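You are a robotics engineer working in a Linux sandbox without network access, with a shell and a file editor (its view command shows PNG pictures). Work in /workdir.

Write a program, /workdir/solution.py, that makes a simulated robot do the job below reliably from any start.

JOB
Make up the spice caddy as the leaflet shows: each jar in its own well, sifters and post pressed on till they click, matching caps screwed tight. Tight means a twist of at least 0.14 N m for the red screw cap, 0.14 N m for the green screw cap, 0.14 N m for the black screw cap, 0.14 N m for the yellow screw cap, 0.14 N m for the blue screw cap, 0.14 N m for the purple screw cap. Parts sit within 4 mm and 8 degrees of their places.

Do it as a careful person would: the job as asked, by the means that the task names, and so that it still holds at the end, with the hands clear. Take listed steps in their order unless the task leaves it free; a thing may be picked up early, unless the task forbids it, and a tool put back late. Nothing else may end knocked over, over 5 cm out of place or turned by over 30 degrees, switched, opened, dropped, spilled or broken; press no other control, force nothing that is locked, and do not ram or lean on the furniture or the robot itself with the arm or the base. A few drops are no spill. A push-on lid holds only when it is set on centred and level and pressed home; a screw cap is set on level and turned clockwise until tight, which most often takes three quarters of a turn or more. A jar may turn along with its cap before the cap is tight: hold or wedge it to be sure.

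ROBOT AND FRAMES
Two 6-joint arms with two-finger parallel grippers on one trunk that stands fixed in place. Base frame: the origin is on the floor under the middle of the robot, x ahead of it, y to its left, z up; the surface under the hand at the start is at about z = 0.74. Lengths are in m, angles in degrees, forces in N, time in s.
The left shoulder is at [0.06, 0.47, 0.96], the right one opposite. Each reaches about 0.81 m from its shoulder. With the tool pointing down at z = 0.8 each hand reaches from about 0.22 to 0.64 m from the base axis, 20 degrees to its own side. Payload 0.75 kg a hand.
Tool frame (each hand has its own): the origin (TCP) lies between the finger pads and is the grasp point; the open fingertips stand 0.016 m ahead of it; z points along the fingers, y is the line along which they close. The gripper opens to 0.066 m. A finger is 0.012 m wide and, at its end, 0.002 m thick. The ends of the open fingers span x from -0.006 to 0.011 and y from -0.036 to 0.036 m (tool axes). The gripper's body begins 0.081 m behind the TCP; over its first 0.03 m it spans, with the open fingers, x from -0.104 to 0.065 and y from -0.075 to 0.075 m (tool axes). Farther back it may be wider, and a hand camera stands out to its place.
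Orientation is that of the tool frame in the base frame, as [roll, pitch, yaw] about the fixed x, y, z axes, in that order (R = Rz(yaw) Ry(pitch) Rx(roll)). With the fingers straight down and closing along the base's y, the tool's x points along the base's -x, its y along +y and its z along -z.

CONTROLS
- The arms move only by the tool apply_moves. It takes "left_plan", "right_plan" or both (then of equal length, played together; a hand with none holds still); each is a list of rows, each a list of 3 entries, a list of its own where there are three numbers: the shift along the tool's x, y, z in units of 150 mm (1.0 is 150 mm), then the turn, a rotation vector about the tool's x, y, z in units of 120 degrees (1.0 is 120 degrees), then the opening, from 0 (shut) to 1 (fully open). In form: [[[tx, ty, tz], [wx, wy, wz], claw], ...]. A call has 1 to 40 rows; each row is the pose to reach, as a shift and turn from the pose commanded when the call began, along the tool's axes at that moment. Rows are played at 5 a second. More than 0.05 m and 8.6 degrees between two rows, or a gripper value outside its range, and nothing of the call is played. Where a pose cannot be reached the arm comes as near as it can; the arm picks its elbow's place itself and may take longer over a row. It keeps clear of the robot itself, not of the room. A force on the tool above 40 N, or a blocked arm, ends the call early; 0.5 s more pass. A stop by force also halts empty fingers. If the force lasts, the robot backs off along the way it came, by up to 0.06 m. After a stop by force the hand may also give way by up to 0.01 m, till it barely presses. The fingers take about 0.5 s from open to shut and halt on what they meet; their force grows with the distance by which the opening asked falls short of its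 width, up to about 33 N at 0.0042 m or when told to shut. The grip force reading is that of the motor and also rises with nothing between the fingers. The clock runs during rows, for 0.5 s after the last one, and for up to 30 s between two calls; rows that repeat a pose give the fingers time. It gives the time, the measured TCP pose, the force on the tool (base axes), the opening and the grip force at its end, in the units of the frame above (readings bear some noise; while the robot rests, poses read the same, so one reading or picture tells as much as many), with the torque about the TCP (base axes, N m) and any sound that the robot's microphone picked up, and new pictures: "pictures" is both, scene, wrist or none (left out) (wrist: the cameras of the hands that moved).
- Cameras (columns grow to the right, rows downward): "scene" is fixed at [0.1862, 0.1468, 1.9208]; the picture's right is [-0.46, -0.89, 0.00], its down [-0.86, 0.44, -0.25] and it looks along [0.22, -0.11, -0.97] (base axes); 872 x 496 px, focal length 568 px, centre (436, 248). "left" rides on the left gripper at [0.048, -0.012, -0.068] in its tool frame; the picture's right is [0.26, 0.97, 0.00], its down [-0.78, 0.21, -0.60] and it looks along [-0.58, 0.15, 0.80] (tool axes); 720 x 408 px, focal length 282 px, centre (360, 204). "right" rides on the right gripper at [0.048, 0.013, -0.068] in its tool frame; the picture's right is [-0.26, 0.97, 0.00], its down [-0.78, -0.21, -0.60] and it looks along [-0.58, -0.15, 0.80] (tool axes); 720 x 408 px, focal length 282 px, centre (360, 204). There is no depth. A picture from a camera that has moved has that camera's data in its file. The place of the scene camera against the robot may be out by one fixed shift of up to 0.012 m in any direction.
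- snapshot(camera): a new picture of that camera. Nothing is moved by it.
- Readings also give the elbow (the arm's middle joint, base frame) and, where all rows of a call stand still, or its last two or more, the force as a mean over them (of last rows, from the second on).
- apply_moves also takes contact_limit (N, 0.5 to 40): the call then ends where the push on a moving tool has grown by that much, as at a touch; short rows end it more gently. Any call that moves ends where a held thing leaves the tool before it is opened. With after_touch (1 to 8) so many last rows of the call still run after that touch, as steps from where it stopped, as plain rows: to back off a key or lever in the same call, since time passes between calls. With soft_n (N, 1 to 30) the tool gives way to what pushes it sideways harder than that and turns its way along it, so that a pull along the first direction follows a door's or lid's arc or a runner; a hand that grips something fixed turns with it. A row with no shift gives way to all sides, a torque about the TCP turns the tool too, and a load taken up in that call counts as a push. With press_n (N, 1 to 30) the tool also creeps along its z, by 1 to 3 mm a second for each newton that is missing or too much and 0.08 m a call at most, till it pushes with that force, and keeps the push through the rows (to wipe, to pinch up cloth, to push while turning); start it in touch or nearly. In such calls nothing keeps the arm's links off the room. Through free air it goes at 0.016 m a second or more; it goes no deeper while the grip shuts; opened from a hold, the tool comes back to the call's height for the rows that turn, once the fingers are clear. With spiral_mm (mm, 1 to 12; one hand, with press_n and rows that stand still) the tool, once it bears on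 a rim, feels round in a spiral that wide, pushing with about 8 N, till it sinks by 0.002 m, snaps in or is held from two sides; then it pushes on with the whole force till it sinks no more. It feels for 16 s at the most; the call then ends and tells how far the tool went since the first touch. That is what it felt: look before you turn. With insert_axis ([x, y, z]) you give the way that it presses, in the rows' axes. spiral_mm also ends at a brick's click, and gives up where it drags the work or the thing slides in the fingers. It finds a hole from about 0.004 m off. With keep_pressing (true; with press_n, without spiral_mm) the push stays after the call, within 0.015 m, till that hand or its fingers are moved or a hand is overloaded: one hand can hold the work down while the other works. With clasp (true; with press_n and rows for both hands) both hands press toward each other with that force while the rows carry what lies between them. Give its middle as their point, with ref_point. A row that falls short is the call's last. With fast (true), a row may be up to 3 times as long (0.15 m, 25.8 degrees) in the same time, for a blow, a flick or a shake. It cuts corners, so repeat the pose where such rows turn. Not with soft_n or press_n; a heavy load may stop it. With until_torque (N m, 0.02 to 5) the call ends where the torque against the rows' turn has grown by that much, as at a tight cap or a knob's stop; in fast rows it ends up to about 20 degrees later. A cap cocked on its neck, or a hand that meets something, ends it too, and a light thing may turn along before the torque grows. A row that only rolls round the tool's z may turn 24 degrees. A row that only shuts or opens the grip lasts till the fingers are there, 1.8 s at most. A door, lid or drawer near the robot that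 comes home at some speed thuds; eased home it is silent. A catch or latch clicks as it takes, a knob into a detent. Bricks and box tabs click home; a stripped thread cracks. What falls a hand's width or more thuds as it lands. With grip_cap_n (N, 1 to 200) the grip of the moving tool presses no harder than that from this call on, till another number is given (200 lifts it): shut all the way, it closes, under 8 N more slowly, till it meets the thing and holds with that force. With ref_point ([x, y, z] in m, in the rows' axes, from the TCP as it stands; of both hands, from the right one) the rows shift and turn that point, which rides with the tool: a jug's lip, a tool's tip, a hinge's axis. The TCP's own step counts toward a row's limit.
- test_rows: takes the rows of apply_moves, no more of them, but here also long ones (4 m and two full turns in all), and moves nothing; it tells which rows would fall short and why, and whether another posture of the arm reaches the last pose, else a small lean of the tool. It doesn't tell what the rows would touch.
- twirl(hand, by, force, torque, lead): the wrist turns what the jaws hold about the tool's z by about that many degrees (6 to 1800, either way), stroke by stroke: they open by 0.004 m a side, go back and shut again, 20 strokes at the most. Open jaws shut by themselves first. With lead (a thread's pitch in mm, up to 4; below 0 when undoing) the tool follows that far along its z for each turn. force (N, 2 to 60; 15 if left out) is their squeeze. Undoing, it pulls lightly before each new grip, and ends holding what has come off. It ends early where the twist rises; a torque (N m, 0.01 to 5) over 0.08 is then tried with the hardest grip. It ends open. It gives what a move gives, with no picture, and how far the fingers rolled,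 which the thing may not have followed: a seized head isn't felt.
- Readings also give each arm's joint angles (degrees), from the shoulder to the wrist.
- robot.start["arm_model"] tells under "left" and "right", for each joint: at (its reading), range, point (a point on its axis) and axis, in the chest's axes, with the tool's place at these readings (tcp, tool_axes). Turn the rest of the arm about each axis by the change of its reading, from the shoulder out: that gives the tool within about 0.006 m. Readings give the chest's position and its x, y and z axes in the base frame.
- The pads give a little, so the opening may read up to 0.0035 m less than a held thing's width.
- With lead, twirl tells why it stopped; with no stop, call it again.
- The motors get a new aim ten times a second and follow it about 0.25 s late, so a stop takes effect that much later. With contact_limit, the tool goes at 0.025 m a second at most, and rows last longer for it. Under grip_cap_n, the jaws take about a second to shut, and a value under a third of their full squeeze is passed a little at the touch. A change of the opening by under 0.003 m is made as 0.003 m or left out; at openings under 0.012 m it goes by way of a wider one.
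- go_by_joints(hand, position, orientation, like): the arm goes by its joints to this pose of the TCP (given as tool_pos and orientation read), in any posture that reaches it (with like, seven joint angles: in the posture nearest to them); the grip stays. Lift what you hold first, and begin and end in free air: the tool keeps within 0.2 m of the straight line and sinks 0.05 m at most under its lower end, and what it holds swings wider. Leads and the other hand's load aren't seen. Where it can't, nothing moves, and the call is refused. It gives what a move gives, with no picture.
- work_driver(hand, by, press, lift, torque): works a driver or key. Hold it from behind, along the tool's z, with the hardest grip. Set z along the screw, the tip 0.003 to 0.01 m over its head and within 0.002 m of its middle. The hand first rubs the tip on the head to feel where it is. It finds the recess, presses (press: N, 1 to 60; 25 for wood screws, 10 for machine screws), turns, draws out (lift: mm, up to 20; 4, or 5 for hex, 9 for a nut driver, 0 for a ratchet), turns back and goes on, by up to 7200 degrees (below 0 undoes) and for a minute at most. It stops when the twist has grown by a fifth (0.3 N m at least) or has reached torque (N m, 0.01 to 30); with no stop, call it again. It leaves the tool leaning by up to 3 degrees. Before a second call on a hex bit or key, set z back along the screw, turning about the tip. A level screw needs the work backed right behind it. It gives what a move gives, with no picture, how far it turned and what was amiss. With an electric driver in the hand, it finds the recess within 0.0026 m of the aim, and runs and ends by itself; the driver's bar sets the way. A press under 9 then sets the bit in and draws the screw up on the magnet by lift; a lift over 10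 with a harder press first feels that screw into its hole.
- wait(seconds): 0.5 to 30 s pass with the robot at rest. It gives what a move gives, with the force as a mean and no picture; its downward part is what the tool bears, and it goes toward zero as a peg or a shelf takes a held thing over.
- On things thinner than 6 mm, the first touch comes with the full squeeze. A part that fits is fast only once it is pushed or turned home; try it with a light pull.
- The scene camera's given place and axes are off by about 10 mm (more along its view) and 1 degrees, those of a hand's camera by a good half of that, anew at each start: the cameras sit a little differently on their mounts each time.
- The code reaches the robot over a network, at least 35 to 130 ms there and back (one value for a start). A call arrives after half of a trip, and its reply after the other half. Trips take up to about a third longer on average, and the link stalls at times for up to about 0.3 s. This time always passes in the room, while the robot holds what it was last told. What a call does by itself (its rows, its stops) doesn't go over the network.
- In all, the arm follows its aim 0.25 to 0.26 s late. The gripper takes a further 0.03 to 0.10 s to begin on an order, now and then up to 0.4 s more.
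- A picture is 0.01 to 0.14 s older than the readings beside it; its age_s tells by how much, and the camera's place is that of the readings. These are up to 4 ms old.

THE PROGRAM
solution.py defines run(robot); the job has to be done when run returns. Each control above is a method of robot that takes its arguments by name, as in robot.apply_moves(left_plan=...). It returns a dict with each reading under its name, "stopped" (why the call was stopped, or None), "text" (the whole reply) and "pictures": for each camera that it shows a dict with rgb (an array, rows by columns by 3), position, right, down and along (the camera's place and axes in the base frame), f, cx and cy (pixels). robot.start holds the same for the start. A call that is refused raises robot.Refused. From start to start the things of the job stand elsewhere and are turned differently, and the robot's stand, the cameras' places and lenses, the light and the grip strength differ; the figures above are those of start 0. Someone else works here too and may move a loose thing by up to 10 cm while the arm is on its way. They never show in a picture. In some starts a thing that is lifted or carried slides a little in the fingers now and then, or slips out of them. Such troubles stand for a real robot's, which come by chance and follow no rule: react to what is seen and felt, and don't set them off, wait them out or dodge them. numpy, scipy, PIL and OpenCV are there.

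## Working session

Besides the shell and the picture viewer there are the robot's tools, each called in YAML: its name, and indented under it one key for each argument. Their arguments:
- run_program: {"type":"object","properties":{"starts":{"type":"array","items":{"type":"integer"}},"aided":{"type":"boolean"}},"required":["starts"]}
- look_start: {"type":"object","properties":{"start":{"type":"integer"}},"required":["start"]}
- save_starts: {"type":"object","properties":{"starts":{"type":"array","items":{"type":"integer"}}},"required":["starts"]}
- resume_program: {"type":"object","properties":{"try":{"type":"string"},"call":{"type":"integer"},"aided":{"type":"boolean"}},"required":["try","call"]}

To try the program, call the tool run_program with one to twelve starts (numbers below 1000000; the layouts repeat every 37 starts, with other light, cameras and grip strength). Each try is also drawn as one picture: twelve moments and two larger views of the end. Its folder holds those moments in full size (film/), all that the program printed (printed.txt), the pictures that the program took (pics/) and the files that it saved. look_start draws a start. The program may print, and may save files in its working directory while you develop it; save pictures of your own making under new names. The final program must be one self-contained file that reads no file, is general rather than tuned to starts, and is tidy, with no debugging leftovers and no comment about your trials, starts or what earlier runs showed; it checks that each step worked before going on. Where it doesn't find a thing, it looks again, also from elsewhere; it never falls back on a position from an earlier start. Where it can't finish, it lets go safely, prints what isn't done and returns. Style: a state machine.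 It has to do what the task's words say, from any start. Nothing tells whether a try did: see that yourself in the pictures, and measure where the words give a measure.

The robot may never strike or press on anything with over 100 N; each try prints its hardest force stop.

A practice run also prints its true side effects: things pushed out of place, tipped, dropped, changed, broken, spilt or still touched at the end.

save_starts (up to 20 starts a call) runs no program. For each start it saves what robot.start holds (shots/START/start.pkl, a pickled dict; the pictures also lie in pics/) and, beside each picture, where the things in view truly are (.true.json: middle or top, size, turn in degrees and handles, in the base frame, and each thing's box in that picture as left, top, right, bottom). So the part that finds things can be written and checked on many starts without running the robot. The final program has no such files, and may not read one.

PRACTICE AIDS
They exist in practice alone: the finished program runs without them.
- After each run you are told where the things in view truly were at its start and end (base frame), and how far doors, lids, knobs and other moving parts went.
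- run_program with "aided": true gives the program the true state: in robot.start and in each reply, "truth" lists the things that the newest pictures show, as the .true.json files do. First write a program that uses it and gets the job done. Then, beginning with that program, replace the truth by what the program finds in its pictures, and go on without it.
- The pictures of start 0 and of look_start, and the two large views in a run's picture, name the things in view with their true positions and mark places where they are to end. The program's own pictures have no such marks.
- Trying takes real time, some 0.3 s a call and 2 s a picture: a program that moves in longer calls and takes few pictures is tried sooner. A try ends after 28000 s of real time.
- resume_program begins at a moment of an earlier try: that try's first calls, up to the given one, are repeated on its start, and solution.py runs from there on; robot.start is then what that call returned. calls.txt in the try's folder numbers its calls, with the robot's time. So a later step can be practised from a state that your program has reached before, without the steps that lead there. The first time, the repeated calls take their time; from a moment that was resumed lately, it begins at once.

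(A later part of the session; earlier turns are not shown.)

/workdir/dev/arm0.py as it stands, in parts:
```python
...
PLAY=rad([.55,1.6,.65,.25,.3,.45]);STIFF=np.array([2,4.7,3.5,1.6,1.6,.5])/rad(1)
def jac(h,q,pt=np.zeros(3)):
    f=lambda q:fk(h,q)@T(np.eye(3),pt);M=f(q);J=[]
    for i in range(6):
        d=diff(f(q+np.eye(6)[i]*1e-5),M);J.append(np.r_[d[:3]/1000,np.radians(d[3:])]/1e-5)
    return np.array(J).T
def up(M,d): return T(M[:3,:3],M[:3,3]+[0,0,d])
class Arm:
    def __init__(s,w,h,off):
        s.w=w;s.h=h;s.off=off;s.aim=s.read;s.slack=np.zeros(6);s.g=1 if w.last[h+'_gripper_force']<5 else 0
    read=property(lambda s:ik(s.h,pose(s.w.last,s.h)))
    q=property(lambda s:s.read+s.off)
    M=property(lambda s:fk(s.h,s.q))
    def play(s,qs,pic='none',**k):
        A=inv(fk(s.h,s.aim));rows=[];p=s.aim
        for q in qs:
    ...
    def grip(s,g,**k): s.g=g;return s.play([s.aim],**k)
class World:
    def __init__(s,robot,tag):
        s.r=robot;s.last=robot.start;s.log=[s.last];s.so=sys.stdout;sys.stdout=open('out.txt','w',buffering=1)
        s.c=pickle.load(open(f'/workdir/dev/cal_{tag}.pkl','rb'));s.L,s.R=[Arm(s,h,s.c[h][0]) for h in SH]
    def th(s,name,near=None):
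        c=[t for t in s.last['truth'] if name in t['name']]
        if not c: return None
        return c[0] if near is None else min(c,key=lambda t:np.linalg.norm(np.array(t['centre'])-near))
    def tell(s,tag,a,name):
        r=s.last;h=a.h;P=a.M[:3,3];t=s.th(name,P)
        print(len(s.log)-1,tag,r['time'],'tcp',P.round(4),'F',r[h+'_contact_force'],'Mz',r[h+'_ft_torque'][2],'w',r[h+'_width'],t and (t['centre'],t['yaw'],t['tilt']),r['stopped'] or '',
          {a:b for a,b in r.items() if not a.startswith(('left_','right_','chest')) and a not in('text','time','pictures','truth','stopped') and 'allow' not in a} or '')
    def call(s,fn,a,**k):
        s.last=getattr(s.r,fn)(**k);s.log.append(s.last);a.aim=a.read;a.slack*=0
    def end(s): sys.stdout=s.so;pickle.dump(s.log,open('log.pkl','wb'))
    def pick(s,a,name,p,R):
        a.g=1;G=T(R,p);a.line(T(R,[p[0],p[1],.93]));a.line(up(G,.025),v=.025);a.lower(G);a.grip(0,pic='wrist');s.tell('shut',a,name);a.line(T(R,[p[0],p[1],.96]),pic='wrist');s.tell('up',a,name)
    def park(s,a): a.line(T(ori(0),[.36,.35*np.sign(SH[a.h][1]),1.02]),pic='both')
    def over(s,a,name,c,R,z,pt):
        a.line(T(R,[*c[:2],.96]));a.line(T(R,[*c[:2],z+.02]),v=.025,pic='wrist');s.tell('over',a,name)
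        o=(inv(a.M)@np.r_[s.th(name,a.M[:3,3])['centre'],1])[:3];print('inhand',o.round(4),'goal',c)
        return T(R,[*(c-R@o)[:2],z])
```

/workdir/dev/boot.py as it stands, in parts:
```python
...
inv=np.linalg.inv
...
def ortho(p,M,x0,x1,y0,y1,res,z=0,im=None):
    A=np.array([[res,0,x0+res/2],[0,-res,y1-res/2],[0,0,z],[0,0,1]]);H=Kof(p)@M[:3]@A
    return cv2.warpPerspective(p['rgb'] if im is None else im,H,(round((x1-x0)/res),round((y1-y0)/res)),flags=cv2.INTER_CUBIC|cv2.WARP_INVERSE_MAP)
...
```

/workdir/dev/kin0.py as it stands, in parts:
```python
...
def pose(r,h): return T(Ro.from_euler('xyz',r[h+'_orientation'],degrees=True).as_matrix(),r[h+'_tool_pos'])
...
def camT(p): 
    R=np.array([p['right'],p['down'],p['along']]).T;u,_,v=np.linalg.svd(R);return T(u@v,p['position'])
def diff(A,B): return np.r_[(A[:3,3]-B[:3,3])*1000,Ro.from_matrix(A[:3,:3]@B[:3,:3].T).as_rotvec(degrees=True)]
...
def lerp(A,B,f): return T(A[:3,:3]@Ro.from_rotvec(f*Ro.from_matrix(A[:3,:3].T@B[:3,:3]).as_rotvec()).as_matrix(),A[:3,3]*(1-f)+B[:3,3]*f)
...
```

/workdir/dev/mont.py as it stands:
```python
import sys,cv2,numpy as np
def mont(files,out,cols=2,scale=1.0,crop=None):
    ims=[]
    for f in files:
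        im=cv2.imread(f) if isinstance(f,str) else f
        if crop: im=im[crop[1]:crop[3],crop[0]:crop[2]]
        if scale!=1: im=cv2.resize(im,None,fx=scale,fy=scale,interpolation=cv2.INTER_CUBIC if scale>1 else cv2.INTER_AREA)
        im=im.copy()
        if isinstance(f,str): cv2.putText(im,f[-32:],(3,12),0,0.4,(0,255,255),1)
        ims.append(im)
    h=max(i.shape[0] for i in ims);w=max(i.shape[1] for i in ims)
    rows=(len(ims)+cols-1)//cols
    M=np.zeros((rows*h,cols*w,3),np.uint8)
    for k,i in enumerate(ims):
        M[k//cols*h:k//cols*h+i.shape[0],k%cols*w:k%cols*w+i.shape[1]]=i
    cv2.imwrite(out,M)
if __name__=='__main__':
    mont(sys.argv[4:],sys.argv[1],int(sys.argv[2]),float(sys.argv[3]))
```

View /workdir/v/a.png

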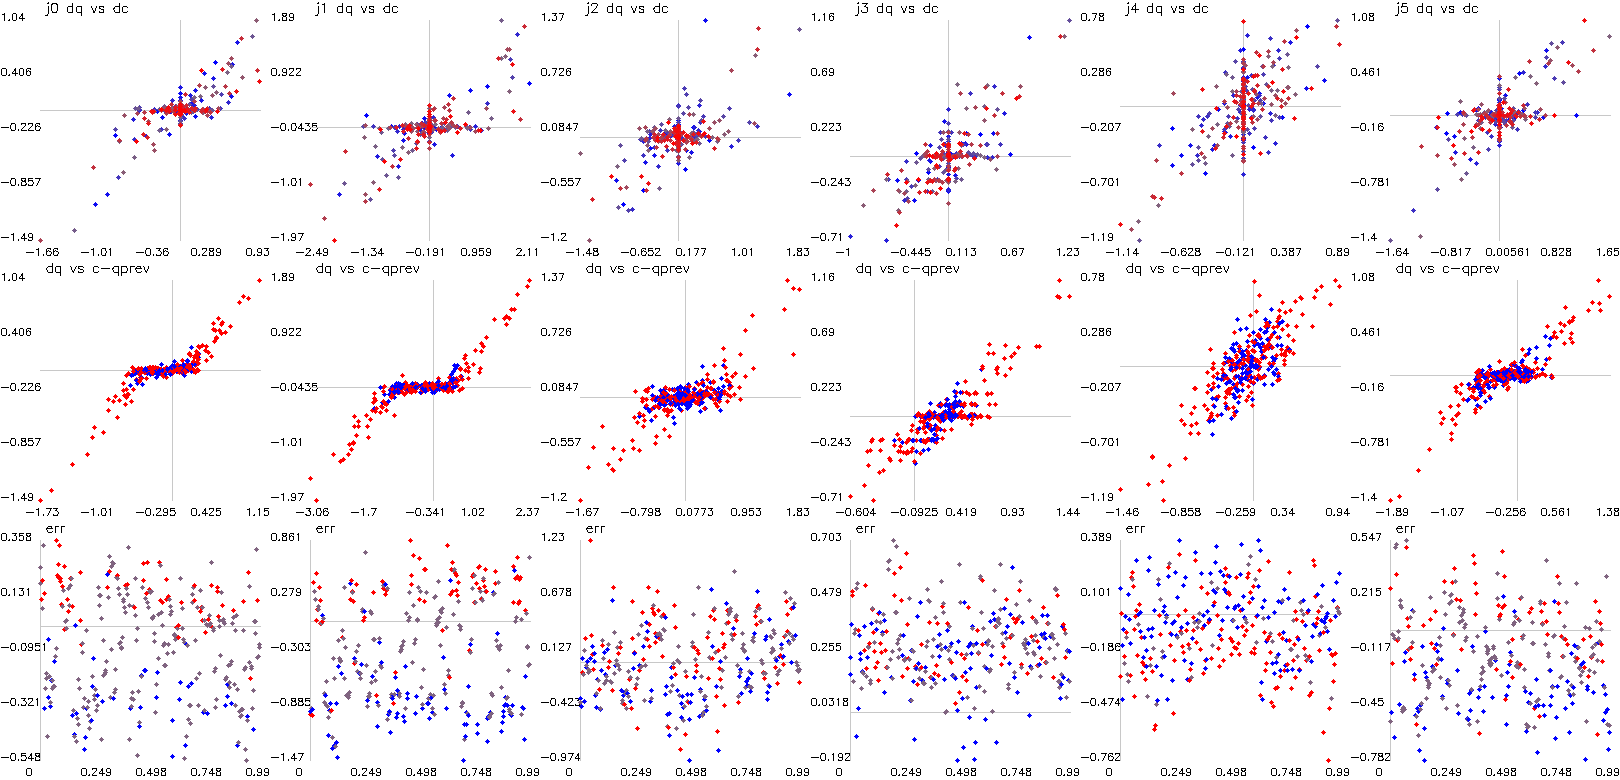

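```bash
cd /workdir; python3 - <<'E'
s=open('dev/arm0.py').read()
i=s.index('class Arm');j=s.index('class World')
s=s[:i]+'''SAG=rad([0,-.35,0,0,0,0]);PLAY=rad([.5,1.45,.8,.15,0,.5])
class Arm:
    def __init__(s,w,h,off):
        s.w=w;s.h=h;s.off=off;s.reset();s.g=1 if w.last[h+'_gripper_force']<5 else 0
    def reset(s): s.aim=s.read;s.bias=SAG.copy()
    read=property(lambda s:ik(s.h,pose(s.w.last,s.h)))
    q=property(lambda s:s.read+s.off)
    M=property(lambda s:fk(s.h,s.q))
    def play(s,qs,pic='none',learn=0,**k):
        A=inv(fk(s.h,s.aim));rows=[];q0=s.read
        for q in qs:
            X=A@fk(s.h,q);rows.append([list(X[:3,3]/.15),list(Ro.from_matrix(X[:3,:3]).as_rotvec(degrees=True)/120),s.g])
        r=s.w.last=s.w.r.apply_moves(**{s.h+'_plan':rows},pictures=pic,**k);s.w.log.append(r)
        s.aim=qs[-1]
        if r['stopped']: s.reset();print('STOP',r['stopped'])
        return r
    def learn(s,way,gain):
        e=s.aim-s.read-s.bias
        s.bias=s.bias+gain*(e-np.where(way!=0,way*PLAY/2,np.clip(e,-PLAY/2,PLAY/2)))
    def line(s,G,v=.04,w=7,**k):
        M=s.M;d=diff(G,M);n=int(max(np.linalg.norm(d[:3])/1000/v,np.linalg.norm(d[3:])/w))+1
        p=s.q;sl=np.clip(s.aim-s.read-s.bias,-PLAY/2,PLAY/2);qs=[]
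        for i in range(1,n+2):
            q=ik(s.h,lerp(M,G,min(1,(i-.5)/n)));d=q-p;sl=np.clip(sl+d*2,-PLAY/2,PLAY/2);qs.append(q-s.off+s.bias+sl);p=q
        r=s.play(qs,**k)
        if not r['stopped']: s.learn(np.sign(d)*(abs(d)>rad(.3)),.5)
    def nudge(s,G,pt=np.zeros(3),push=0,gain=.3,**k):
        q=s.q;d=ik(s.h,G)-q;full=d.copy();sl=np.clip(s.aim-s.read-s.bias,-PLAY/2,PLAY/2)
        for j,t in enumerate(rad([.25,.12,.3])):
            if abs(d[j])<t and d[j]*sl[j]<0: d[j]=0
        J=jac(s.h,q,pt);A=G[:3,:3].T;Jt=np.r_[(A@J[:3])[:2],(A@J[3:])[2:]]
        d[3:]+=np.linalg.solve(Jt[:,3:],Jt@(full-d))
        sl=np.clip(sl+d*12,-PLAY/2,PLAY/2)
        r=s.play([s.read+d+s.bias+sl-J[2]*push/STIFF],**k);m=s.q-q
        if not r['stopped'] and not push: s.learn(np.sign(m)*(abs(m)>rad(.15)),gain)
    def err(s,G,pt=np.zeros(3)): return ((s.M-G)@np.r_[pt,1])[:3]*1000
    def lower(s,G,pt=np.zeros(3),tol=1.5,over=0,say=True):
        push=0;t=[]
        for i in range(30):
            e=s.err(G,pt);lat=np.hypot(*e[:2])
            if e[2]<.8-over and(lat<tol or over): break
            step=min(max(e[2]*.55,2.5),e[2]+over) if lat<tol or e[2]<0 else max(0,(e[2]-2)*.5)
            s.nudge(up(G,(e[2]-step)/1000),pt,push);e2=s.err(G,pt);t.append('%.1f,%.1f,%.1f'%tuple(e2))
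            push=push+2 if e[2]-e2[2]<.25*step and step>0 else 0
            if push>5 and over: break
        if say: print('   low',' | '.join(t),s.w.last[s.h+'_contact_force'])
    def press(s,F,**k): return s.play([s.read+s.bias-jac(s.h,s.q)[2]*F/STIFF+PLAY/2*[0,1,1,0,0,0]*(F>0)],**k)
    def grip(s,g,**k): s.g=g;return s.play([s.aim],**k)
'''+s[j:]
open('dev/arm0.py','w').write(s)
E
cat > solution.py <<'E'
import sys; sys.path.insert(0,'/workdir/dev')
from arm0 import *
def run(robot):
    b=World(robot,'6');a=b.L;name='sifter';pt=np.array([0,0,.018]);R=ori(-40)
    try:
        for i in range(2): a.line(up(a.M,.03));a.line(up(a.M,-.025),pic='wrist')
        for off in([2,0],[0,2],[-3,0],[0,-3],[4,0],[0,4],[-5,0],[0,-5],[3,3],[0,0]):
            j=b.th('thyme');c=np.array(j['centre']);print('OFF',off)
            G=b.over(a,name,c+R@np.r_[off,0]/1000,R,.854+.02,pt);a.lower(G,pt,over=15);a.grip(0,pic='wrist');b.tell('on',a,name)
            a.press(0);a.line(up(a.M,.03),pic='wrist')
    finally: b.end()
E
```

```text
(no output)
```

resume_program:
  try: "009_start6"
  call: 187
  aided: true

```text
start 6: the program ran to its end; ended at 334 s after 120 calls; force stops 0; side effects: sc salt sifter is still touched; picture: runs/012_start6/film.png
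truly, at the start (base frame, m): spice caddy middle [0.519, 0.075, 0.769], turned -85.0 degrees; square paprika jar middle [0.489, 0.395, 0.802], turned -40.0 degrees; square thyme jar middle [0.351, 0.225, 0.792], turned -147.0 degrees; square pepper jar middle [0.483, 0.27, 0.792], turned -156.0 degrees; square mustard jar middle [0.519, 0.5, 0.802], turned -95.0 degrees; square salt jar middle [0.433, 0.618, 0.792], turned -156.0 degrees; square onion jar middle [0.611, 0.508, 0.802], turned 107.0 degrees; sifter middle [0.542, -0.1, 0.746], turned -47.0 degrees; red screw cap middle [0.663, -0.268, 0.753], turned 31.0 degrees; sifter middle [0.369, -0.085, 0.746], turned 116.0 degrees; green screw cap middle [0.416, -0.213, 0.763], turned -26.0 degrees; sifter middle [0.316, -0.245, 0.756], turned -122.0 degrees; black screw cap middle [0.551, -0.401, 0.753], turned -17.0 degrees; sifter middle [0.559, -0.187, 0.756], turned -179.0 degrees; yellow screw cap middle [0.496, -0.319, 0.763], turned -90.0 degrees; sifter middle [0.315, -0.003, 0.746], turned -1.0 degrees
truly, at the end (base frame, m): spice caddy middle [0.453, 0.074, 0.769], turned -86.0 degrees; square paprika jar middle [0.403, 0.151, 0.802], turned 4.0 degrees; square thyme jar middle [0.378, 0.097, 0.854], turned -91.0 degrees; square pepper jar middle [0.483, 0.27, 0.792], turned -156.0 degrees; square mustard jar middle [0.519, 0.5, 0.802], turned -95.0 degrees; square salt jar middle [0.433, 0.618, 0.792], turned -156.0 degrees; square onion jar middle [0.611, 0.508, 0.802], turned 107.0 degrees; sifter middle [0.542, -0.1, 0.746], turned -47.0 degrees; red screw cap middle [0.663, -0.268, 0.753], turned 31.0 degrees; sifter middle [0.369, -0.085, 0.746], turned 116.0 degrees; green screw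 cap middle [0.416, -0.213, 0.763], turned -26.0 degrees; sifter middle [0.316, -0.245, 0.756], turned -122.0 degrees; black screw cap middle [0.551, -0.401, 0.753], turned -17.0 degrees; sifter middle [0.559, -0.187, 0.756], turned -179.0 degrees; yellow screw cap middle [0.496, -0.319, 0.763], turned -90.0 degrees; sifter middle [0.388, 0.088, 0.902], turned -4.0 degrees
```

```bash
cd /workdir; cat runs/012*/out.txt | grep -v " over "| cut -c1-330
```

```text
OFF [2, 0]
inhand [ 0.0006 -0.0001  0.0137] goal [0.40646791 0.07128558 0.802     ]
   low 1.3,0.6,12.3 | 0.3,0.3,5.9 | -0.3,0.3,1.2 | -0.5,0.5,-0.4 | 0.9,0.0,-0.7 | 0.3,0.4,-2.5 | 0.9,-1.1,-4.1 | 0.5,-0.7,-7.0 | 1.2,-0.8,-7.5 | 1.1,-0.7,-7.6 | 0.4,-0.4,-7.9 [0.1, -0.8, 8.0]
18 on 237.1 tcp [0.4072 0.0706 0.866 ] F [1.7, -1.6, 9.3] Mz 0.07 w 0.0368 ([0.407, 0.071, 0.853], -1.0, 3)  
OFF [0, 2]
inhand [ 0.0001 -0.0003  0.0134] goal [0.40928558 0.07153209 0.802     ]
   low 1.0,0.4,11.6 | -0.1,0.2,5.1 | 0.9,-0.3,2.4 | -0.0,-0.5,0.3 | -0.5,-0.1,-1.3 | -0.5,-0.2,-1.5 | -0.4,-1.2,-2.5 | -0.6,-1.2,-2.8 | -0.8,-0.5,-7.9 | -0.2,-1.7,-8.6 | 0.2,-2.0,-8.6 | -0.3,-1.7,-8.8 | -0.6,-2.0,-9.7 | -0.7,-1.9,-9.6 | -0.6,-1.9,-9.6 | -0.4,-2.1,-9.7 [-0.8, -0.1, 18.6]
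39 on 255.7 tcp [0.4091 0.0696 0.8643] F [-0.9, 0.0, 17.5] Mz 0.08 w 0.0368 ([0.408, 0.07, 0.851], -2.0, 0)  
OFF [-3, 0]
inhand [ 0.0005 -0.0002  0.0138] goal [0.40929813 0.06907164 0.816     ]
   low 0.9,-0.6,14.8 | 0.8,-0.0,13.3 | 1.2,-0.4,13.3 | 1.5,-0.9,13.4 [-5.5, 4.3, 14.4]
48 on 264.6 tcp [0.4112 0.0682 0.8872] F [-4.3, 5.1, 15.1] Mz -0.03 w 0.0368 ([0.41, 0.068, 0.874], -2.0, 1)  
OFF [0, -3]
inhand [ 0.0006 -0.0005  0.0135] goal [0.40807164 0.06670187 0.848     ]
   low -0.1,-0.8,15.2 | 0.6,0.1,7.4 | 0.6,-0.0,2.7 | 0.8,-0.1,1.3 | 0.5,0.2,-3.7 | 0.4,0.1,-6.1 | 0.3,0.4,-7.8 | 0.1,0.3,-8.6 | 0.2,0.3,-8.6 | 0.3,0.3,-8.7 | 0.3,0.3,-8.7 [2.9, -1.1, 14.0]
64 on 279.2 tcp [0.409  0.0669 0.8652] F [1.5, -0.5, 13.9] Mz -0.01 w 0.0368 ([0.408, 0.067, 0.852], -2.0, 2)  
OFF [4, 0]
inhand [ 0.0007 -0.0002  0.0135] goal [0.40393582 0.07157115 0.827     ]
   low 0.0,-1.6,16.4 | 1.9,-2.4,15.9 | 4.8,0.1,14.5 | 4.8,0.1,14.5 [3.2, -1.8, 12.4]
73 on 288.0 tcp [0.4092 0.0717 0.8885] F [3.8, -2.4, 13.1] Mz -0.03 w 0.0368 ([0.408, 0.072, 0.876], -3.0, 3)  
OFF [0, 4]
inhand [ 0.0007 -0.0002  0.0127] goal [0.40557115 0.07706418 0.853     ]
   low 1.5,-0.9,16.3 | 1.9,-1.7,15.9 | 1.5,-1.5,15.8 | 1.4,-2.1,15.4 [0.5, -3.0, 12.7]
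82 on 296.8 tcp [0.4075 0.0749 0.8893] F [1.2, -2.7, 12.1] Mz -0.05 w 0.0366 ([0.406, 0.075, 0.877], -4.0, 5)  
OFF [-5, 0]
inhand [ 0.0005 -0.0006  0.012 ] goal [0.40583022 0.07478606 0.852     ]
   low 0.9,-2.2,15.4 | 1.5,-3.1,15.0 | 1.6,-3.1,14.9 | 1.7,-2.9,14.9 [0.7, -1.7, 15.7]
91 on 305.7 tcp [0.4079 0.0722 0.8889] F [1.2, -1.4, 15.4] Mz 0.03 w 0.0366 ([0.407, 0.073, 0.877], -4.0, 7)  
OFF [0, -5]
inhand [0.001  0.0002 0.0122] goal [0.39678606 0.07616978 0.848     ]
   low 1.2,-1.6,15.7 | 1.7,-1.9,15.6 | 2.8,-2.2,15.4 | 3.8,-2.3,15.2 [5.0, -4.2, 15.6]
100 on 314.4 tcp [0.4011 0.0733 0.8892] F [4.6, -3.7, 14.8] Mz 0.07 w 0.0366 ([0.4, 0.073, 0.877], -4.0, 9)  
OFF [3, 3]
inhand [ 0.0018 -0.0004  0.0116] goal [0.39263023 0.0842265  0.851     ]
   low -0.8,-0.1,16.5 | 1.5,-2.2,16.2 | 1.7,-2.1,16.1 | 2.0,-2.2,16.1 [1.2, -0.9, 14.2]
109 on 323.1 tcp [0.3962 0.0812 0.89  ] F [0.7, -1.8, 14.5] Mz -0.07 w 0.0366 ([0.395, 0.082, 0.878], -5.0, 12)  
OFF [0, 0]
inhand [ 0.0019 -0.0003  0.0124] goal [0.387 0.089 0.853]
   low 0.7,-2.6,17.4 | 2.2,-3.4,17.2 | 2.5,-3.1,17.1 | 2.6,-2.8,17.2 [0.6, -0.2, 14.7]
118 on 331.8 tcp [0.3911 0.0856 0.8912] F [-0.3, -0.2, 14.1] Mz -0.04 w 0.0366 ([0.39, 0.086, 0.879], -5.0, 15)  
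```

```bash
cd /workdir; sed -i 's/for off in(.*):/for off in([3,0],[0,3],[-3,0],[0,-3],[4,0],[0,4],[-4,0],[0,-4],[3,3],[0,0]):/; s/over=15/over=5.5/' solution.py
```

```text
(no output)
```

resume_program:
  try: "009_start6"
  call: 187
  aided: true

```text
start 6: the program ran to its end; ended at 354 s after 143 calls; force stops 0; side effects: sc salt sifter is still touched; picture: runs/013_start6/film.png
truly, at the start (base frame, m): spice caddy middle [0.519, 0.075, 0.769], turned -85.0 degrees; square paprika jar middle [0.489, 0.395, 0.802], turned -40.0 degrees; square thyme jar middle [0.351, 0.225, 0.792], turned -147.0 degrees; square pepper jar middle [0.483, 0.27, 0.792], turned -156.0 degrees; square mustard jar middle [0.519, 0.5, 0.802], turned -95.0 degrees; square salt jar middle [0.433, 0.618, 0.792], turned -156.0 degrees; square onion jar middle [0.611, 0.508, 0.802], turned 107.0 degrees; sifter middle [0.542, -0.1, 0.746], turned -47.0 degrees; red screw cap middle [0.663, -0.268, 0.753], turned 31.0 degrees; sifter middle [0.369, -0.085, 0.746], turned 116.0 degrees; green screw cap middle [0.416, -0.213, 0.763], turned -26.0 degrees; sifter middle [0.316, -0.245, 0.756], turned -122.0 degrees; black screw cap middle [0.551, -0.401, 0.753], turned -17.0 degrees; sifter middle [0.559, -0.187, 0.756], turned -179.0 degrees; yellow screw cap middle [0.496, -0.319, 0.763], turned -90.0 degrees; sifter middle [0.315, -0.003, 0.746], turned -1.0 degrees
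truly, at the end (base frame, m): spice caddy middle [0.453, 0.074, 0.769], turned -86.0 degrees; square paprika jar middle [0.403, 0.151, 0.802], turned 4.0 degrees; square thyme jar middle [0.408, 0.07, 0.802], turned -86.0 degrees; square pepper jar middle [0.483, 0.27, 0.792], turned -156.0 degrees; square mustard jar middle [0.519, 0.5, 0.802], turned -95.0 degrees; square salt jar middle [0.433, 0.618, 0.792], turned -156.0 degrees; square onion jar middle [0.611, 0.508, 0.802], turned 107.0 degrees; sifter middle [0.542, -0.1, 0.746], turned -47.0 degrees; red screw cap middle [0.663, -0.268, 0.753], turned 31.0 degrees; sifter middle [0.369, -0.085, 0.746], turned 116.0 degrees; green screw cap middle [0.416, -0.213, 0.763], turned -26.0 degrees; sifter middle [0.316, -0.245, 0.756], turned -122.0 degrees; black screw cap middle [0.551, -0.401, 0.753], turned -17.0 degrees; sifter middle [0.559, -0.187, 0.756], turned -179.0 degrees; yellow screw cap middle [0.496, -0.319, 0.763], turned -90.0 degrees; sifter middle [0.407, 0.071, 0.883], turned -7.0 degrees
```

```bash
cd /workdir; cat runs/013*/out.txt | grep -v " over \|inhand"| cut -c1-330
```

```text
OFF [3, 0]
   low -0.2,0.5,10.6 | -0.2,0.9,3.2 | -0.4,0.9,0.3 | 1.4,-0.4,-1.6 | 0.4,-0.3,-4.7 [3.1, -2.3, 1.8]
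12 on 232.1 tcp [0.4067 0.0711 0.869 ] F [1.6, -0.3, 3.4] Mz -0.02 w 0.0368 ([0.406, 0.071, 0.856], -1.0, 2)  
OFF [0, 3]
   low -0.6,0.5,12.8 | -0.2,-0.7,7.2 | -0.1,-0.6,4.9 | -0.2,-0.1,3.4 | -0.5,-0.2,1.3 | -0.6,-0.8,-0.6 | -1.4,-1.6,-3.7 | -1.5,-1.1,-6.8 [-2.9, 1.4, 1.3]
25 on 244.2 tcp [0.4097 0.0714 0.8667] F [-2.4, -0.1, 2.2] Mz 0.02 w 0.0368 ([0.409, 0.071, 0.853], -1.0, 2)  
OFF [-3, 0]
   low -0.5,-0.9,12.8 | 0.3,-1.5,6.0 | 0.2,0.7,3.1 | 0.2,0.6,0.6 | 0.3,-0.1,-0.5 | 0.1,0.1,-0.5 | 0.4,-0.4,-1.3 | 0.3,-0.5,-1.5 | 1.0,-1.2,-2.9 | 0.9,-1.2,-3.1 | 0.8,-1.2,-3.2 | 0.2,-0.4,-5.2 [-2.3, 4.0, 9.1]
42 on 259.7 tcp [0.4114 0.0672 0.8688] F [-2.2, 3.5, 9.5] Mz -0.07 w 0.0368 ([0.41, 0.067, 0.856], -2.0, 17)  
OFF [0, -3]
   low -1.3,0.6,10.7 | 0.3,-0.8,5.5 | 1.1,-0.4,2.4 | 0.6,-0.8,0.8 | 0.1,0.1,-1.2 | -0.3,0.4,-2.9 | -0.1,0.4,-4.2 | 0.3,0.4,-4.4 | 2.5,-0.7,-4.9 [1.4, 0.7, 8.2]
56 on 272.6 tcp [0.4096 0.0669 0.8691] F [0.3, 1.1, 6.3] Mz 0.07 w 0.0368 ([0.409, 0.067, 0.856], -2.0, 16)  
OFF [4, 0]
   low 0.1,-0.1,11.1 | 0.1,-0.7,5.8 | 0.7,-1.2,4.0 | 0.7,-1.2,3.8 | 0.3,-0.5,3.3 | -0.1,0.2,1.3 | 0.4,0.1,0.2 | 0.6,-0.4,0.2 | 2.0,0.7,-1.6 | 1.0,0.0,-2.2 | 0.5,-0.4,-2.4 | 0.9,-0.4,-2.5 | 1.0,-0.3,-4.7 [2.3, -0.7, 9.5]
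74 on 289.1 tcp [0.407  0.0716 0.8691] F [2.5, -0.3, 10.3] Mz 0.1 w 0.0366 ([0.406, 0.072, 0.857], -6.0, 9)  
OFF [0, 4]
   low -0.4,-0.1,11.7 | 0.3,-0.4,6.2 | -0.1,-0.2,2.7 | 0.7,-0.6,1.6 | 0.4,-0.6,0.9 | 0.5,-0.8,0.8 | 0.4,-0.6,0.7 | 0.4,-0.6,0.4 [0.3, -0.3, 8.0]
87 on 301.2 tcp [0.4121 0.0719 0.8742] F [0.9, -0.7, 9.4] Mz -0.06 w 0.0366 ([0.411, 0.072, 0.862], -6.0, 7)  
OFF [-4, 0]
   low 1.3,0.2,16.0 | 0.9,0.2,9.0 | 0.9,-0.2,4.6 | 0.8,-0.1,2.7 | 0.7,0.2,0.3 | 0.8,-0.1,0.2 | 1.5,-1.0,-2.2 | 1.4,-1.2,-2.4 | 1.5,-1.4,-2.3 | 1.5,-1.5,-2.4 [4.4, -3.5, 13.6]
102 on 315.0 tcp [0.4137 0.0662 0.8715] F [2.7, -3.1, 12.7] Mz -0.07 w 0.0366 ([0.413, 0.066, 0.86], -6.0, 1)  
OFF [0, -4]
   low -0.8,-0.6,11.0 | -0.8,-0.8,6.5 | 0.5,0.7,2.1 | 0.4,-0.4,0.5 | -0.4,-0.5,-1.8 | 1.3,-0.8,-2.0 | 0.6,-0.7,-2.2 | 0.2,-0.9,-2.3 [-2.3, 0.9, 10.3]
115 on 327.7 tcp [0.406  0.0661 0.8717] F [-1.5, 0.4, 9.5] Mz 0.06 w 0.0366 ([0.405, 0.066, 0.86], -6.0, 0)  
OFF [3, 3]
   low -0.7,0.3,11.8 | 0.5,-0.0,6.3 | 0.7,-0.3,3.1 | 0.4,-0.1,1.1 | 0.0,0.6,-1.1 | -0.0,0.8,-2.2 | 0.0,0.7,-2.3 | 0.7,-0.3,-2.3 | 0.3,0.1,-2.4 [-3.0, 3.3, 9.8]
129 on 340.7 tcp [0.4087 0.0746 0.8715] F [-3.0, 3.7, 11.0] Mz 0.11 w 0.0366 ([0.408, 0.075, 0.86], -7.0, 0)  
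OFF [0, 0]
   low -0.5,-1.2,13.5 | -0.1,-2.0,7.9 | 0.8,-0.2,5.6 | 0.0,-0.2,1.6 | -0.8,0.7,-2.4 | -0.1,-0.3,-4.0 | 0.2,-0.4,-5.8 [2.1, -1.7, 2.3]
141 on 351.9 tcp [0.4087 0.0698 0.8679] F [1.6, -2.1, 2.4] Mz -0.04 w 0.0366 ([0.408, 0.07, 0.856], -7.0, 1)  
```

```bash
cd /workdir
cat > solution.py <<'E'
import sys; sys.path.insert(0,'/workdir/dev')
from arm0 import *
def run(robot):
    b=World(robot,'6');a=b.L;name='green';e6=np.eye(6)[5]
    def roll(d,step=22,**k):
        n=int(abs(d)/step)+1;return a.play([a.aim+e6*rad(d)*(i+1)/n for i in range(n)],**k)
    try:
        a.bias=a.bias+jac(a.h,a.q)[2]*0/STIFF;a.press(0,pic='wrist');b.tell('ease',a,name);tight=0
        for k in range(4):
            a.grip(.9,pic='wrist');b.tell('open',a,name)
            roll(-160-np.degrees(a.aim[5]),pic='wrist');c=np.array(b.th(name)['centre']);x=a.M[:3,0];G=T(ori(np.degrees(np.arctan2(-x[1],-x[0]))),c+[0,0,.002])
            a.line(up(G,.012));a.lower(G,tol=.9)
            a.grip(0,pic='wrist');b.tell('shut',a,name)
            if tight: break
            for i in range(4):
                roll(79,10,pic='wrist',until_torque=.15);b.tell('turn %.1f'%np.degrees(a.aim-a.read)[5],a,name)
                if b.last['stopped']: tight=1;break
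        for i in range(25):
            roll(1.5,pic='wrist');b.tell('more %.1f %.1f'%(np.degrees(a.aim-a.read)[5],np.degrees(a.read)[5]),a,name)
        print(b.th('thyme'),b.th('caddy'))
        for i in range(14):
            roll(-2,pic='wrist');b.tell('undo %.1f %.1f'%(np.degrees(a.aim-a.read)[5],np.degrees(a.read)[5]),a,name)
        a.grip(.9,pic='wrist');b.tell('after',a,name);print(b.th('thyme'),b.th('caddy'))
    finally: b.end()
E
```

```text
(no output)
```

resume_program:
  try: "009_start6"
  call: 281
  aided: true

```text
start 6: the program ran to its end; ended at 412 s after 83 calls; force stops 0; side effects: none; picture: runs/014_start6/film.png
truly, at the start (base frame, m): spice caddy middle [0.519, 0.075, 0.769], turned -85.0 degrees; square paprika jar middle [0.489, 0.395, 0.802], turned -40.0 degrees; square thyme jar middle [0.351, 0.225, 0.792], turned -147.0 degrees; square pepper jar middle [0.483, 0.27, 0.792], turned -156.0 degrees; square mustard jar middle [0.519, 0.5, 0.802], turned -95.0 degrees; square salt jar middle [0.433, 0.618, 0.792], turned -156.0 degrees; square onion jar middle [0.611, 0.508, 0.802], turned 107.0 degrees; sifter middle [0.542, -0.1, 0.746], turned -47.0 degrees; red screw cap middle [0.663, -0.268, 0.753], turned 31.0 degrees; sifter middle [0.369, -0.085, 0.746], turned 116.0 degrees; green screw cap middle [0.416, -0.213, 0.763], turned -26.0 degrees; sifter middle [0.316, -0.245, 0.756], turned -122.0 degrees; black screw cap middle [0.551, -0.401, 0.753], turned -17.0 degrees; sifter middle [0.559, -0.187, 0.756], turned -179.0 degrees; yellow screw cap middle [0.496, -0.319, 0.763], turned -90.0 degrees; sifter middle [0.315, -0.003, 0.746], turned -1.0 degrees
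truly, at the end (base frame, m): spice caddy middle [0.451, 0.077, 0.769], turned -90.0 degrees; square paprika jar middle [0.406, 0.157, 0.802], turned 0.0 degrees; square thyme jar middle [0.405, 0.077, 0.802], turned -89.0 degrees; square pepper jar middle [0.483, 0.27, 0.792], turned -156.0 degrees; square mustard jar middle [0.519, 0.5, 0.802], turned -95.0 degrees; square salt jar middle [0.433, 0.618, 0.792], turned -156.0 degrees; square onion jar middle [0.611, 0.508, 0.802], turned 107.0 degrees; sifter middle [0.542, -0.1, 0.746], turned -47.0 degrees; red screw cap middle [0.663, -0.268, 0.753], turned 31.0 degrees; sifter middle [0.369, -0.085, 0.746], turned 116.0 degrees; green screw cap middle [0.405, 0.077, 0.847], turned -179.0 degrees; sifter middle [0.316, -0.245, 0.756], turned -122.0 degrees; black screw cap middle [0.551, -0.401, 0.753], turned -17.0 degrees; sifter middle [0.559, -0.187, 0.756], turned -179.0 degrees; yellow screw cap middle [0.496, -0.319, 0.763], turned -90.0 degrees; blue screw cap middle [0.409, -0.4, 0.753], turned 32.0 degrees
```

```bash
cd /workdir; cat runs/014*/out.txt | sed 's/F \[[^]]*\]//' | cut -c1-150
```

```text
1 ease 319.6 tcp [0.4074 0.0704 0.8604]  Mz -0.01 w 0.0448 ([0.407, 0.07, 0.852], -16.0, 1)  
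2 open 320.6 tcp [0.4046 0.0689 0.8542]  Mz -0.05 w 0.0598 ([0.407, 0.07, 0.852], -16.0, 0)  
   low -1.2,-1.8,0.9 | -1.2,-1.4,-0.3 | -1.2,-1.3,-0.4 | -1.4,-0.9,-1.5 | -1.0,-0.3,-1.7 | -1.0,-0.2,-1.7 | 0.4,-0.3,-1.6 [3.2, -4.6, -0.7]
12 shut 331.2 tcp [0.4069 0.0695 0.8523]  Mz 0.05 w 0.0442 ([0.407, 0.07, 0.852], -16.0, 0)  
13 turn 0.9 334.7 tcp [0.4068 0.0706 0.8519]  Mz 0.14 w 0.0442 ([0.407, 0.07, 0.851], -94.0, 0)  
14 turn 1.1 337.0 tcp [0.4067 0.0713 0.8511]  Mz 0.12 w 0.0442 ([0.407, 0.07, 0.851], -173.0, 0)  
15 turn 0.7 339.4 tcp [0.4073 0.0718 0.8507]  Mz 0.13 w 0.0442 ([0.407, 0.071, 0.85], 108.0, 0)  
16 turn 0.5 341.9 tcp [0.4073 0.0715 0.8507]  Mz 0.1 w 0.0442 ([0.407, 0.071, 0.85], 29.0, 0)  
17 open 342.9 tcp [0.407  0.0716 0.8507]  Mz -0.01 w 0.059 ([0.407, 0.071, 0.849], 29.0, 0)  
   low 1.1,-0.9,4.7 | -1.6,1.3,-1.1 | -1.1,2.1,-2.2 | -0.2,0.9,-2.5 | 0.4,-1.0,-1.4 | 0.4,-1.2,0.6 | 0.8,-1.1,3.0 | 0.6,0.6,3.0 | -0.8,0.8,-0.2 | -0.4
30 shut 357.5 tcp [0.4069 0.0722 0.8505]  Mz 0.03 w 0.0442 ([0.407, 0.071, 0.849], 29.0, 0)  
31 turn 0.8 360.9 tcp [0.4074 0.0728 0.8502]  Mz 0.16 w 0.0442 ([0.407, 0.072, 0.849], -50.0, 1)  
32 turn 0.7 363.1 tcp [0.4069 0.0724 0.8506]  Mz 0.13 w 0.0442 ([0.406, 0.073, 0.849], -129.0, 1)  
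STOP stopped in row 8 (left hand): the torque grew by the amount asked; the commanded pose is now the measured one
33 turn 0.0 365.6 tcp [0.4079 0.0738 0.8509]  Mz -0.09 w 0.0442 ([0.408, 0.073, 0.85], 164.0, 2) stopped in row 8 (left hand): the torque grew by the 
34 open 366.7 tcp [0.4082 0.0741 0.8509]  Mz 0.01 w 0.0592 ([0.407, 0.071, 0.847], 164.0, 0)  
   low -0.0,-0.5,9.2 | -0.2,-0.3,5.6 | -0.1,-0.5,2.9 | 0.1,-0.8,1.8 | -0.1,1.7,-1.8 | -0.3,-0.0,-2.4 [4.3, -4.6, -1.7]
43 shut 377.2 tcp [0.4057 0.0702 0.8504]  Mz -0.01 w 0.0442 ([0.406, 0.069, 0.849], 166.0, 2)  
44 more 0.6 -158.4 378.0 tcp [0.4054 0.0705 0.8504]  Mz 0.07 w 0.0442 ([0.405, 0.069, 0.849], 165.0, 2)  
45 more 0.8 -157.2 378.9 tcp [0.4052 0.0705 0.8506]  Mz 0.08 w 0.0442 ([0.405, 0.069, 0.849], 163.0, 2)  
46 more 0.8 -155.7 379.7 tcp [0.4056 0.0703 0.8507]  Mz 0.19 w 0.0442 ([0.406, 0.069, 0.849], 162.0, 2)  
47 more 1.9 -155.3 380.7 tcp [0.4059 0.0706 0.8507]  Mz 0.48 w 0.0442 ([0.406, 0.069, 0.849], 162.0, 1)  
48 more 2.3 -154.2 381.5 tcp [0.406  0.0712 0.8508]  Mz 0.76 w 0.0442 ([0.406, 0.07, 0.849], 161.0, 1)  
49 more 2.4 -152.8 382.3 tcp [0.4065 0.0711 0.8508]  Mz 0.81 w 0.0443 ([0.406, 0.071, 0.849], 161.0, 0)  
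50 more 2.4 -151.2 383.2 tcp [0.4062 0.0717 0.8509]  Mz 0.86 w 0.0443 ([0.406, 0.072, 0.849], 160.0, 0)  
51 more 2.1 -149.4 384.0 tcp [0.4065 0.0713 0.8508]  Mz 0.73 w 0.0445 ([0.406, 0.072, 0.849], 160.0, 0)  
52 more 2.0 -147.8 385.1 tcp [0.4065 0.0708 0.8508]  Mz 0.72 w 0.0445 ([0.406, 0.072, 0.849], 160.0, 0)  
53 more 1.9 -146.2 385.9 tcp [0.4063 0.0707 0.8509]  Mz 0.76 w 0.0446 ([0.406, 0.072, 0.849], 160.0, 0)  
54 more 2.4 -145.2 386.8 tcp [0.4062 0.0706 0.8509]  Mz 0.74 w 0.0446 ([0.406, 0.073, 0.849], 160.0, 0)  
55 more 1.7 -143.1 387.6 tcp [0.4058 0.0701 0.8509]  Mz 0.44 w 0.0443 ([0.406, 0.073, 0.849], 159.0, 0)  
56 more 1.7 -141.5 388.4 tcp [0.4053 0.0698 0.8509]  Mz 0.43 w 0.0442 ([0.406, 0.073, 0.849], 159.0, 0)  
57 more 1.8 -140.2 389.3 tcp [0.405  0.0695 0.8509]  Mz 0.5 w 0.044 ([0.405, 0.073, 0.849], 159.0, 0)  
58 more 2.1 -139.0 390.1 tcp [0.4048 0.0694 0.851 ]  Mz 0.72 w 0.044 ([0.405, 0.074, 0.849], 159.0, 0)  
59 more 2.1 -137.4 391.0 tcp [0.4044 0.0691 0.8511]  Mz 0.56 w 0.0438 ([0.405, 0.074, 0.849], 159.0, 0)  
60 more 1.8 -135.7 391.8 tcp [0.4042 0.0691 0.8511]  Mz 0.58 w 0.0438 ([0.405, 0.074, 0.849], 159.0, 0)  
61 more 2.1 -134.4 392.6 tcp [0.4041 0.0692 0.8512]  Mz 0.63 w 0.0438 ([0.405, 0.075, 0.849], 159.0, 0)  
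62 more 2.0 -132.8 393.5 tcp [0.4039 0.0692 0.8512]  Mz 0.64 w 0.0438 ([0.405, 0.076, 0.849], 158.0, 0)  
63 more 1.5 -130.8 394.3 tcp [0.4038 0.07   0.8509]  Mz 0.16 w 0.0435 ([0.405, 0.078, 0.849], 159.0, 0)  
64 more 1.0 -128.9 395.2 tcp [0.4038 0.0696 0.8509]  Mz 0.17 w 0.043 ([0.406, 0.077, 0.849], 158.0, 0)  
65 more 1.6 -127.9 396.0 tcp [0.4035 0.0692 0.8511]  Mz 0.33 w 0.0429 ([0.406, 0.077, 0.849], 158.0, 0)  
66 more 1.4 -126.2 396.9 tcp [0.4031 0.0692 0.8511]  Mz 0.25 w 0.0426 ([0.406, 0.078, 0.849], 158.0, 1)  
67 more 2.0 -125.4 397.7 tcp [0.4026 0.0686 0.8512]  Mz 0.47 w 0.0422 ([0.406, 0.077, 0.849], 158.0, 1)  
68 more 1.8 -123.7 399.0 tcp [0.4022 0.0681 0.8511]  Mz 0.54 w 0.0418 ([0.405, 0.077, 0.849], 158.0, 0)  
{'name': 'square thyme jar', 'centre': [0.405, 0.077, 0.804], 'size': [0.044, 0.044, 0.104], 'yaw': -93.0, 'tilt': 0, 'foot_top_z': [0.752, 0.856]} {'
69 undo 0.4 -124.2 399.9 tcp [0.4023 0.0681 0.8512]  Mz -0.03 w 0.0419 ([0.406, 0.078, 0.849], 158.0, 0)  
70 undo -0.0 -125.8 400.7 tcp [0.4029 0.0688 0.8513]  Mz -0.08 w 0.0419 ([0.406, 0.078, 0.849], 160.0, 0)  
71 undo -0.2 -127.6 401.6 tcp [0.4032 0.0687 0.8514]  Mz -0.13 w 0.0419 ([0.406, 0.078, 0.85], 162.0, 1)  
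72 undo -0.6 -129.2 402.4 tcp [0.403  0.0683 0.8514]  Mz -0.27 w 0.0418 ([0.405, 0.078, 0.85], 163.0, 1)  
73 undo -0.3 -131.5 403.2 tcp [0.4029 0.068  0.8517]  Mz -0.34 w 0.0418 ([0.405, 0.078, 0.85], 165.0, 1)  
74 undo -0.5 -133.3 404.1 tcp [0.403  0.0679 0.8518]  Mz -0.33 w 0.0418 ([0.405, 0.078, 0.85], 167.0, 1)  
75 undo -0.6 -135.2 405.1 tcp [0.4033 0.0679 0.8518]  Mz -0.33 w 0.0418 ([0.405, 0.078, 0.85], 168.0, 1)  
76 undo -0.6 -137.2 406.0 tcp [0.4037 0.0678 0.8515]  Mz -0.31 w 0.0418 ([0.405, 0.078, 0.85], 170.0, 1)  
77 undo -0.5 -139.3 406.8 tcp [0.4039 0.0678 0.8515]  Mz -0.29 w 0.0418 ([0.404, 0.078, 0.85], 173.0, 1)  
78 undo -0.6 -141.3 407.7 tcp [0.4042 0.0678 0.8515]  Mz -0.26 w 0.0418 ([0.404, 0.078, 0.85], 175.0, 1)  
79 undo -0.5 -143.3 408.5 tcp [0.4042 0.0681 0.8517]  Mz -0.27 w 0.0418 ([0.404, 0.078, 0.85], 176.0, 1)  
80 undo -0.4 -145.4 409.4 tcp [0.4045 0.0683 0.8518]  Mz -0.26 w 0.0418 ([0.404, 0.078, 0.85], 179.0, 1)  
81 undo -0.1 -147.7 410.2 tcp [0.4048 0.0682 0.8519]  Mz -0.23 w 0.0418 ([0.404, 0.078, 0.85], -179.0, 1)  
82 undo -0.5 -149.3 411.0 tcp [0.405  0.0684 0.8519]  Mz -0.2 w 0.0418 ([0.404, 0.079, 0.85], -177.0, 1)  
83 after 412.1 tcp [0.404  0.0693 0.8522]  Mz -0.1 w 0.0598 ([0.405, 0.077, 0.847], -179.0, 0)  
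{'name': 'square thyme jar', 'centre': [0.405, 0.077, 0.802], 'size': [0.044, 0.044, 0.104], 'yaw': -89.0, 'tilt': 0, 'foot_top_z': [0.75, 0.854]} {'n
```

```bash
cd /workdir
fc-list 2>/dev/null | head; find / -iname "*.ttf" -o -iname "*.otf" 2>/dev/null | grep -v ^/proc | head
cat > dev/o1.py <<'E'
from cal0 import *
from mont import mont
import json
ims=[]
for s in range(int(sys.argv[1]),int(sys.argv[2])):
    r=pickle.load(open(f'shots/{s}/start.pkl','rb'));p=r['pictures']['scene']
    a=ortho(p,inv(camT(p))@T(Rz(rad(-90)),[0,0,0]),-.8,.65,.15,1.0,.0028,z=.745)[...,::-1]
    a=(255*np.clip(a/np.percentile(a,97),0,1)**.7).astype('u1').copy();cv2.putText(a,str(s),(3,16),0,.6,(0,255,255),2)
    P=lambda x,y:(int((.8-y)/.0028),int((1-x)/.0028))
    cv2.circle(a,P(.06,.47),int(.58/.0028),(0,255,0))
    for x in np.arange(.2,1,.1):
        for y in np.arange(-.6,.8,.1): cv2.circle(a,P(x,y),1,(255,255,0),-1)
    ims.append(a)
mont(ims,'v/a.png',3)
E
python3 dev/o1.py 0 12
```

```text
(no output)
```

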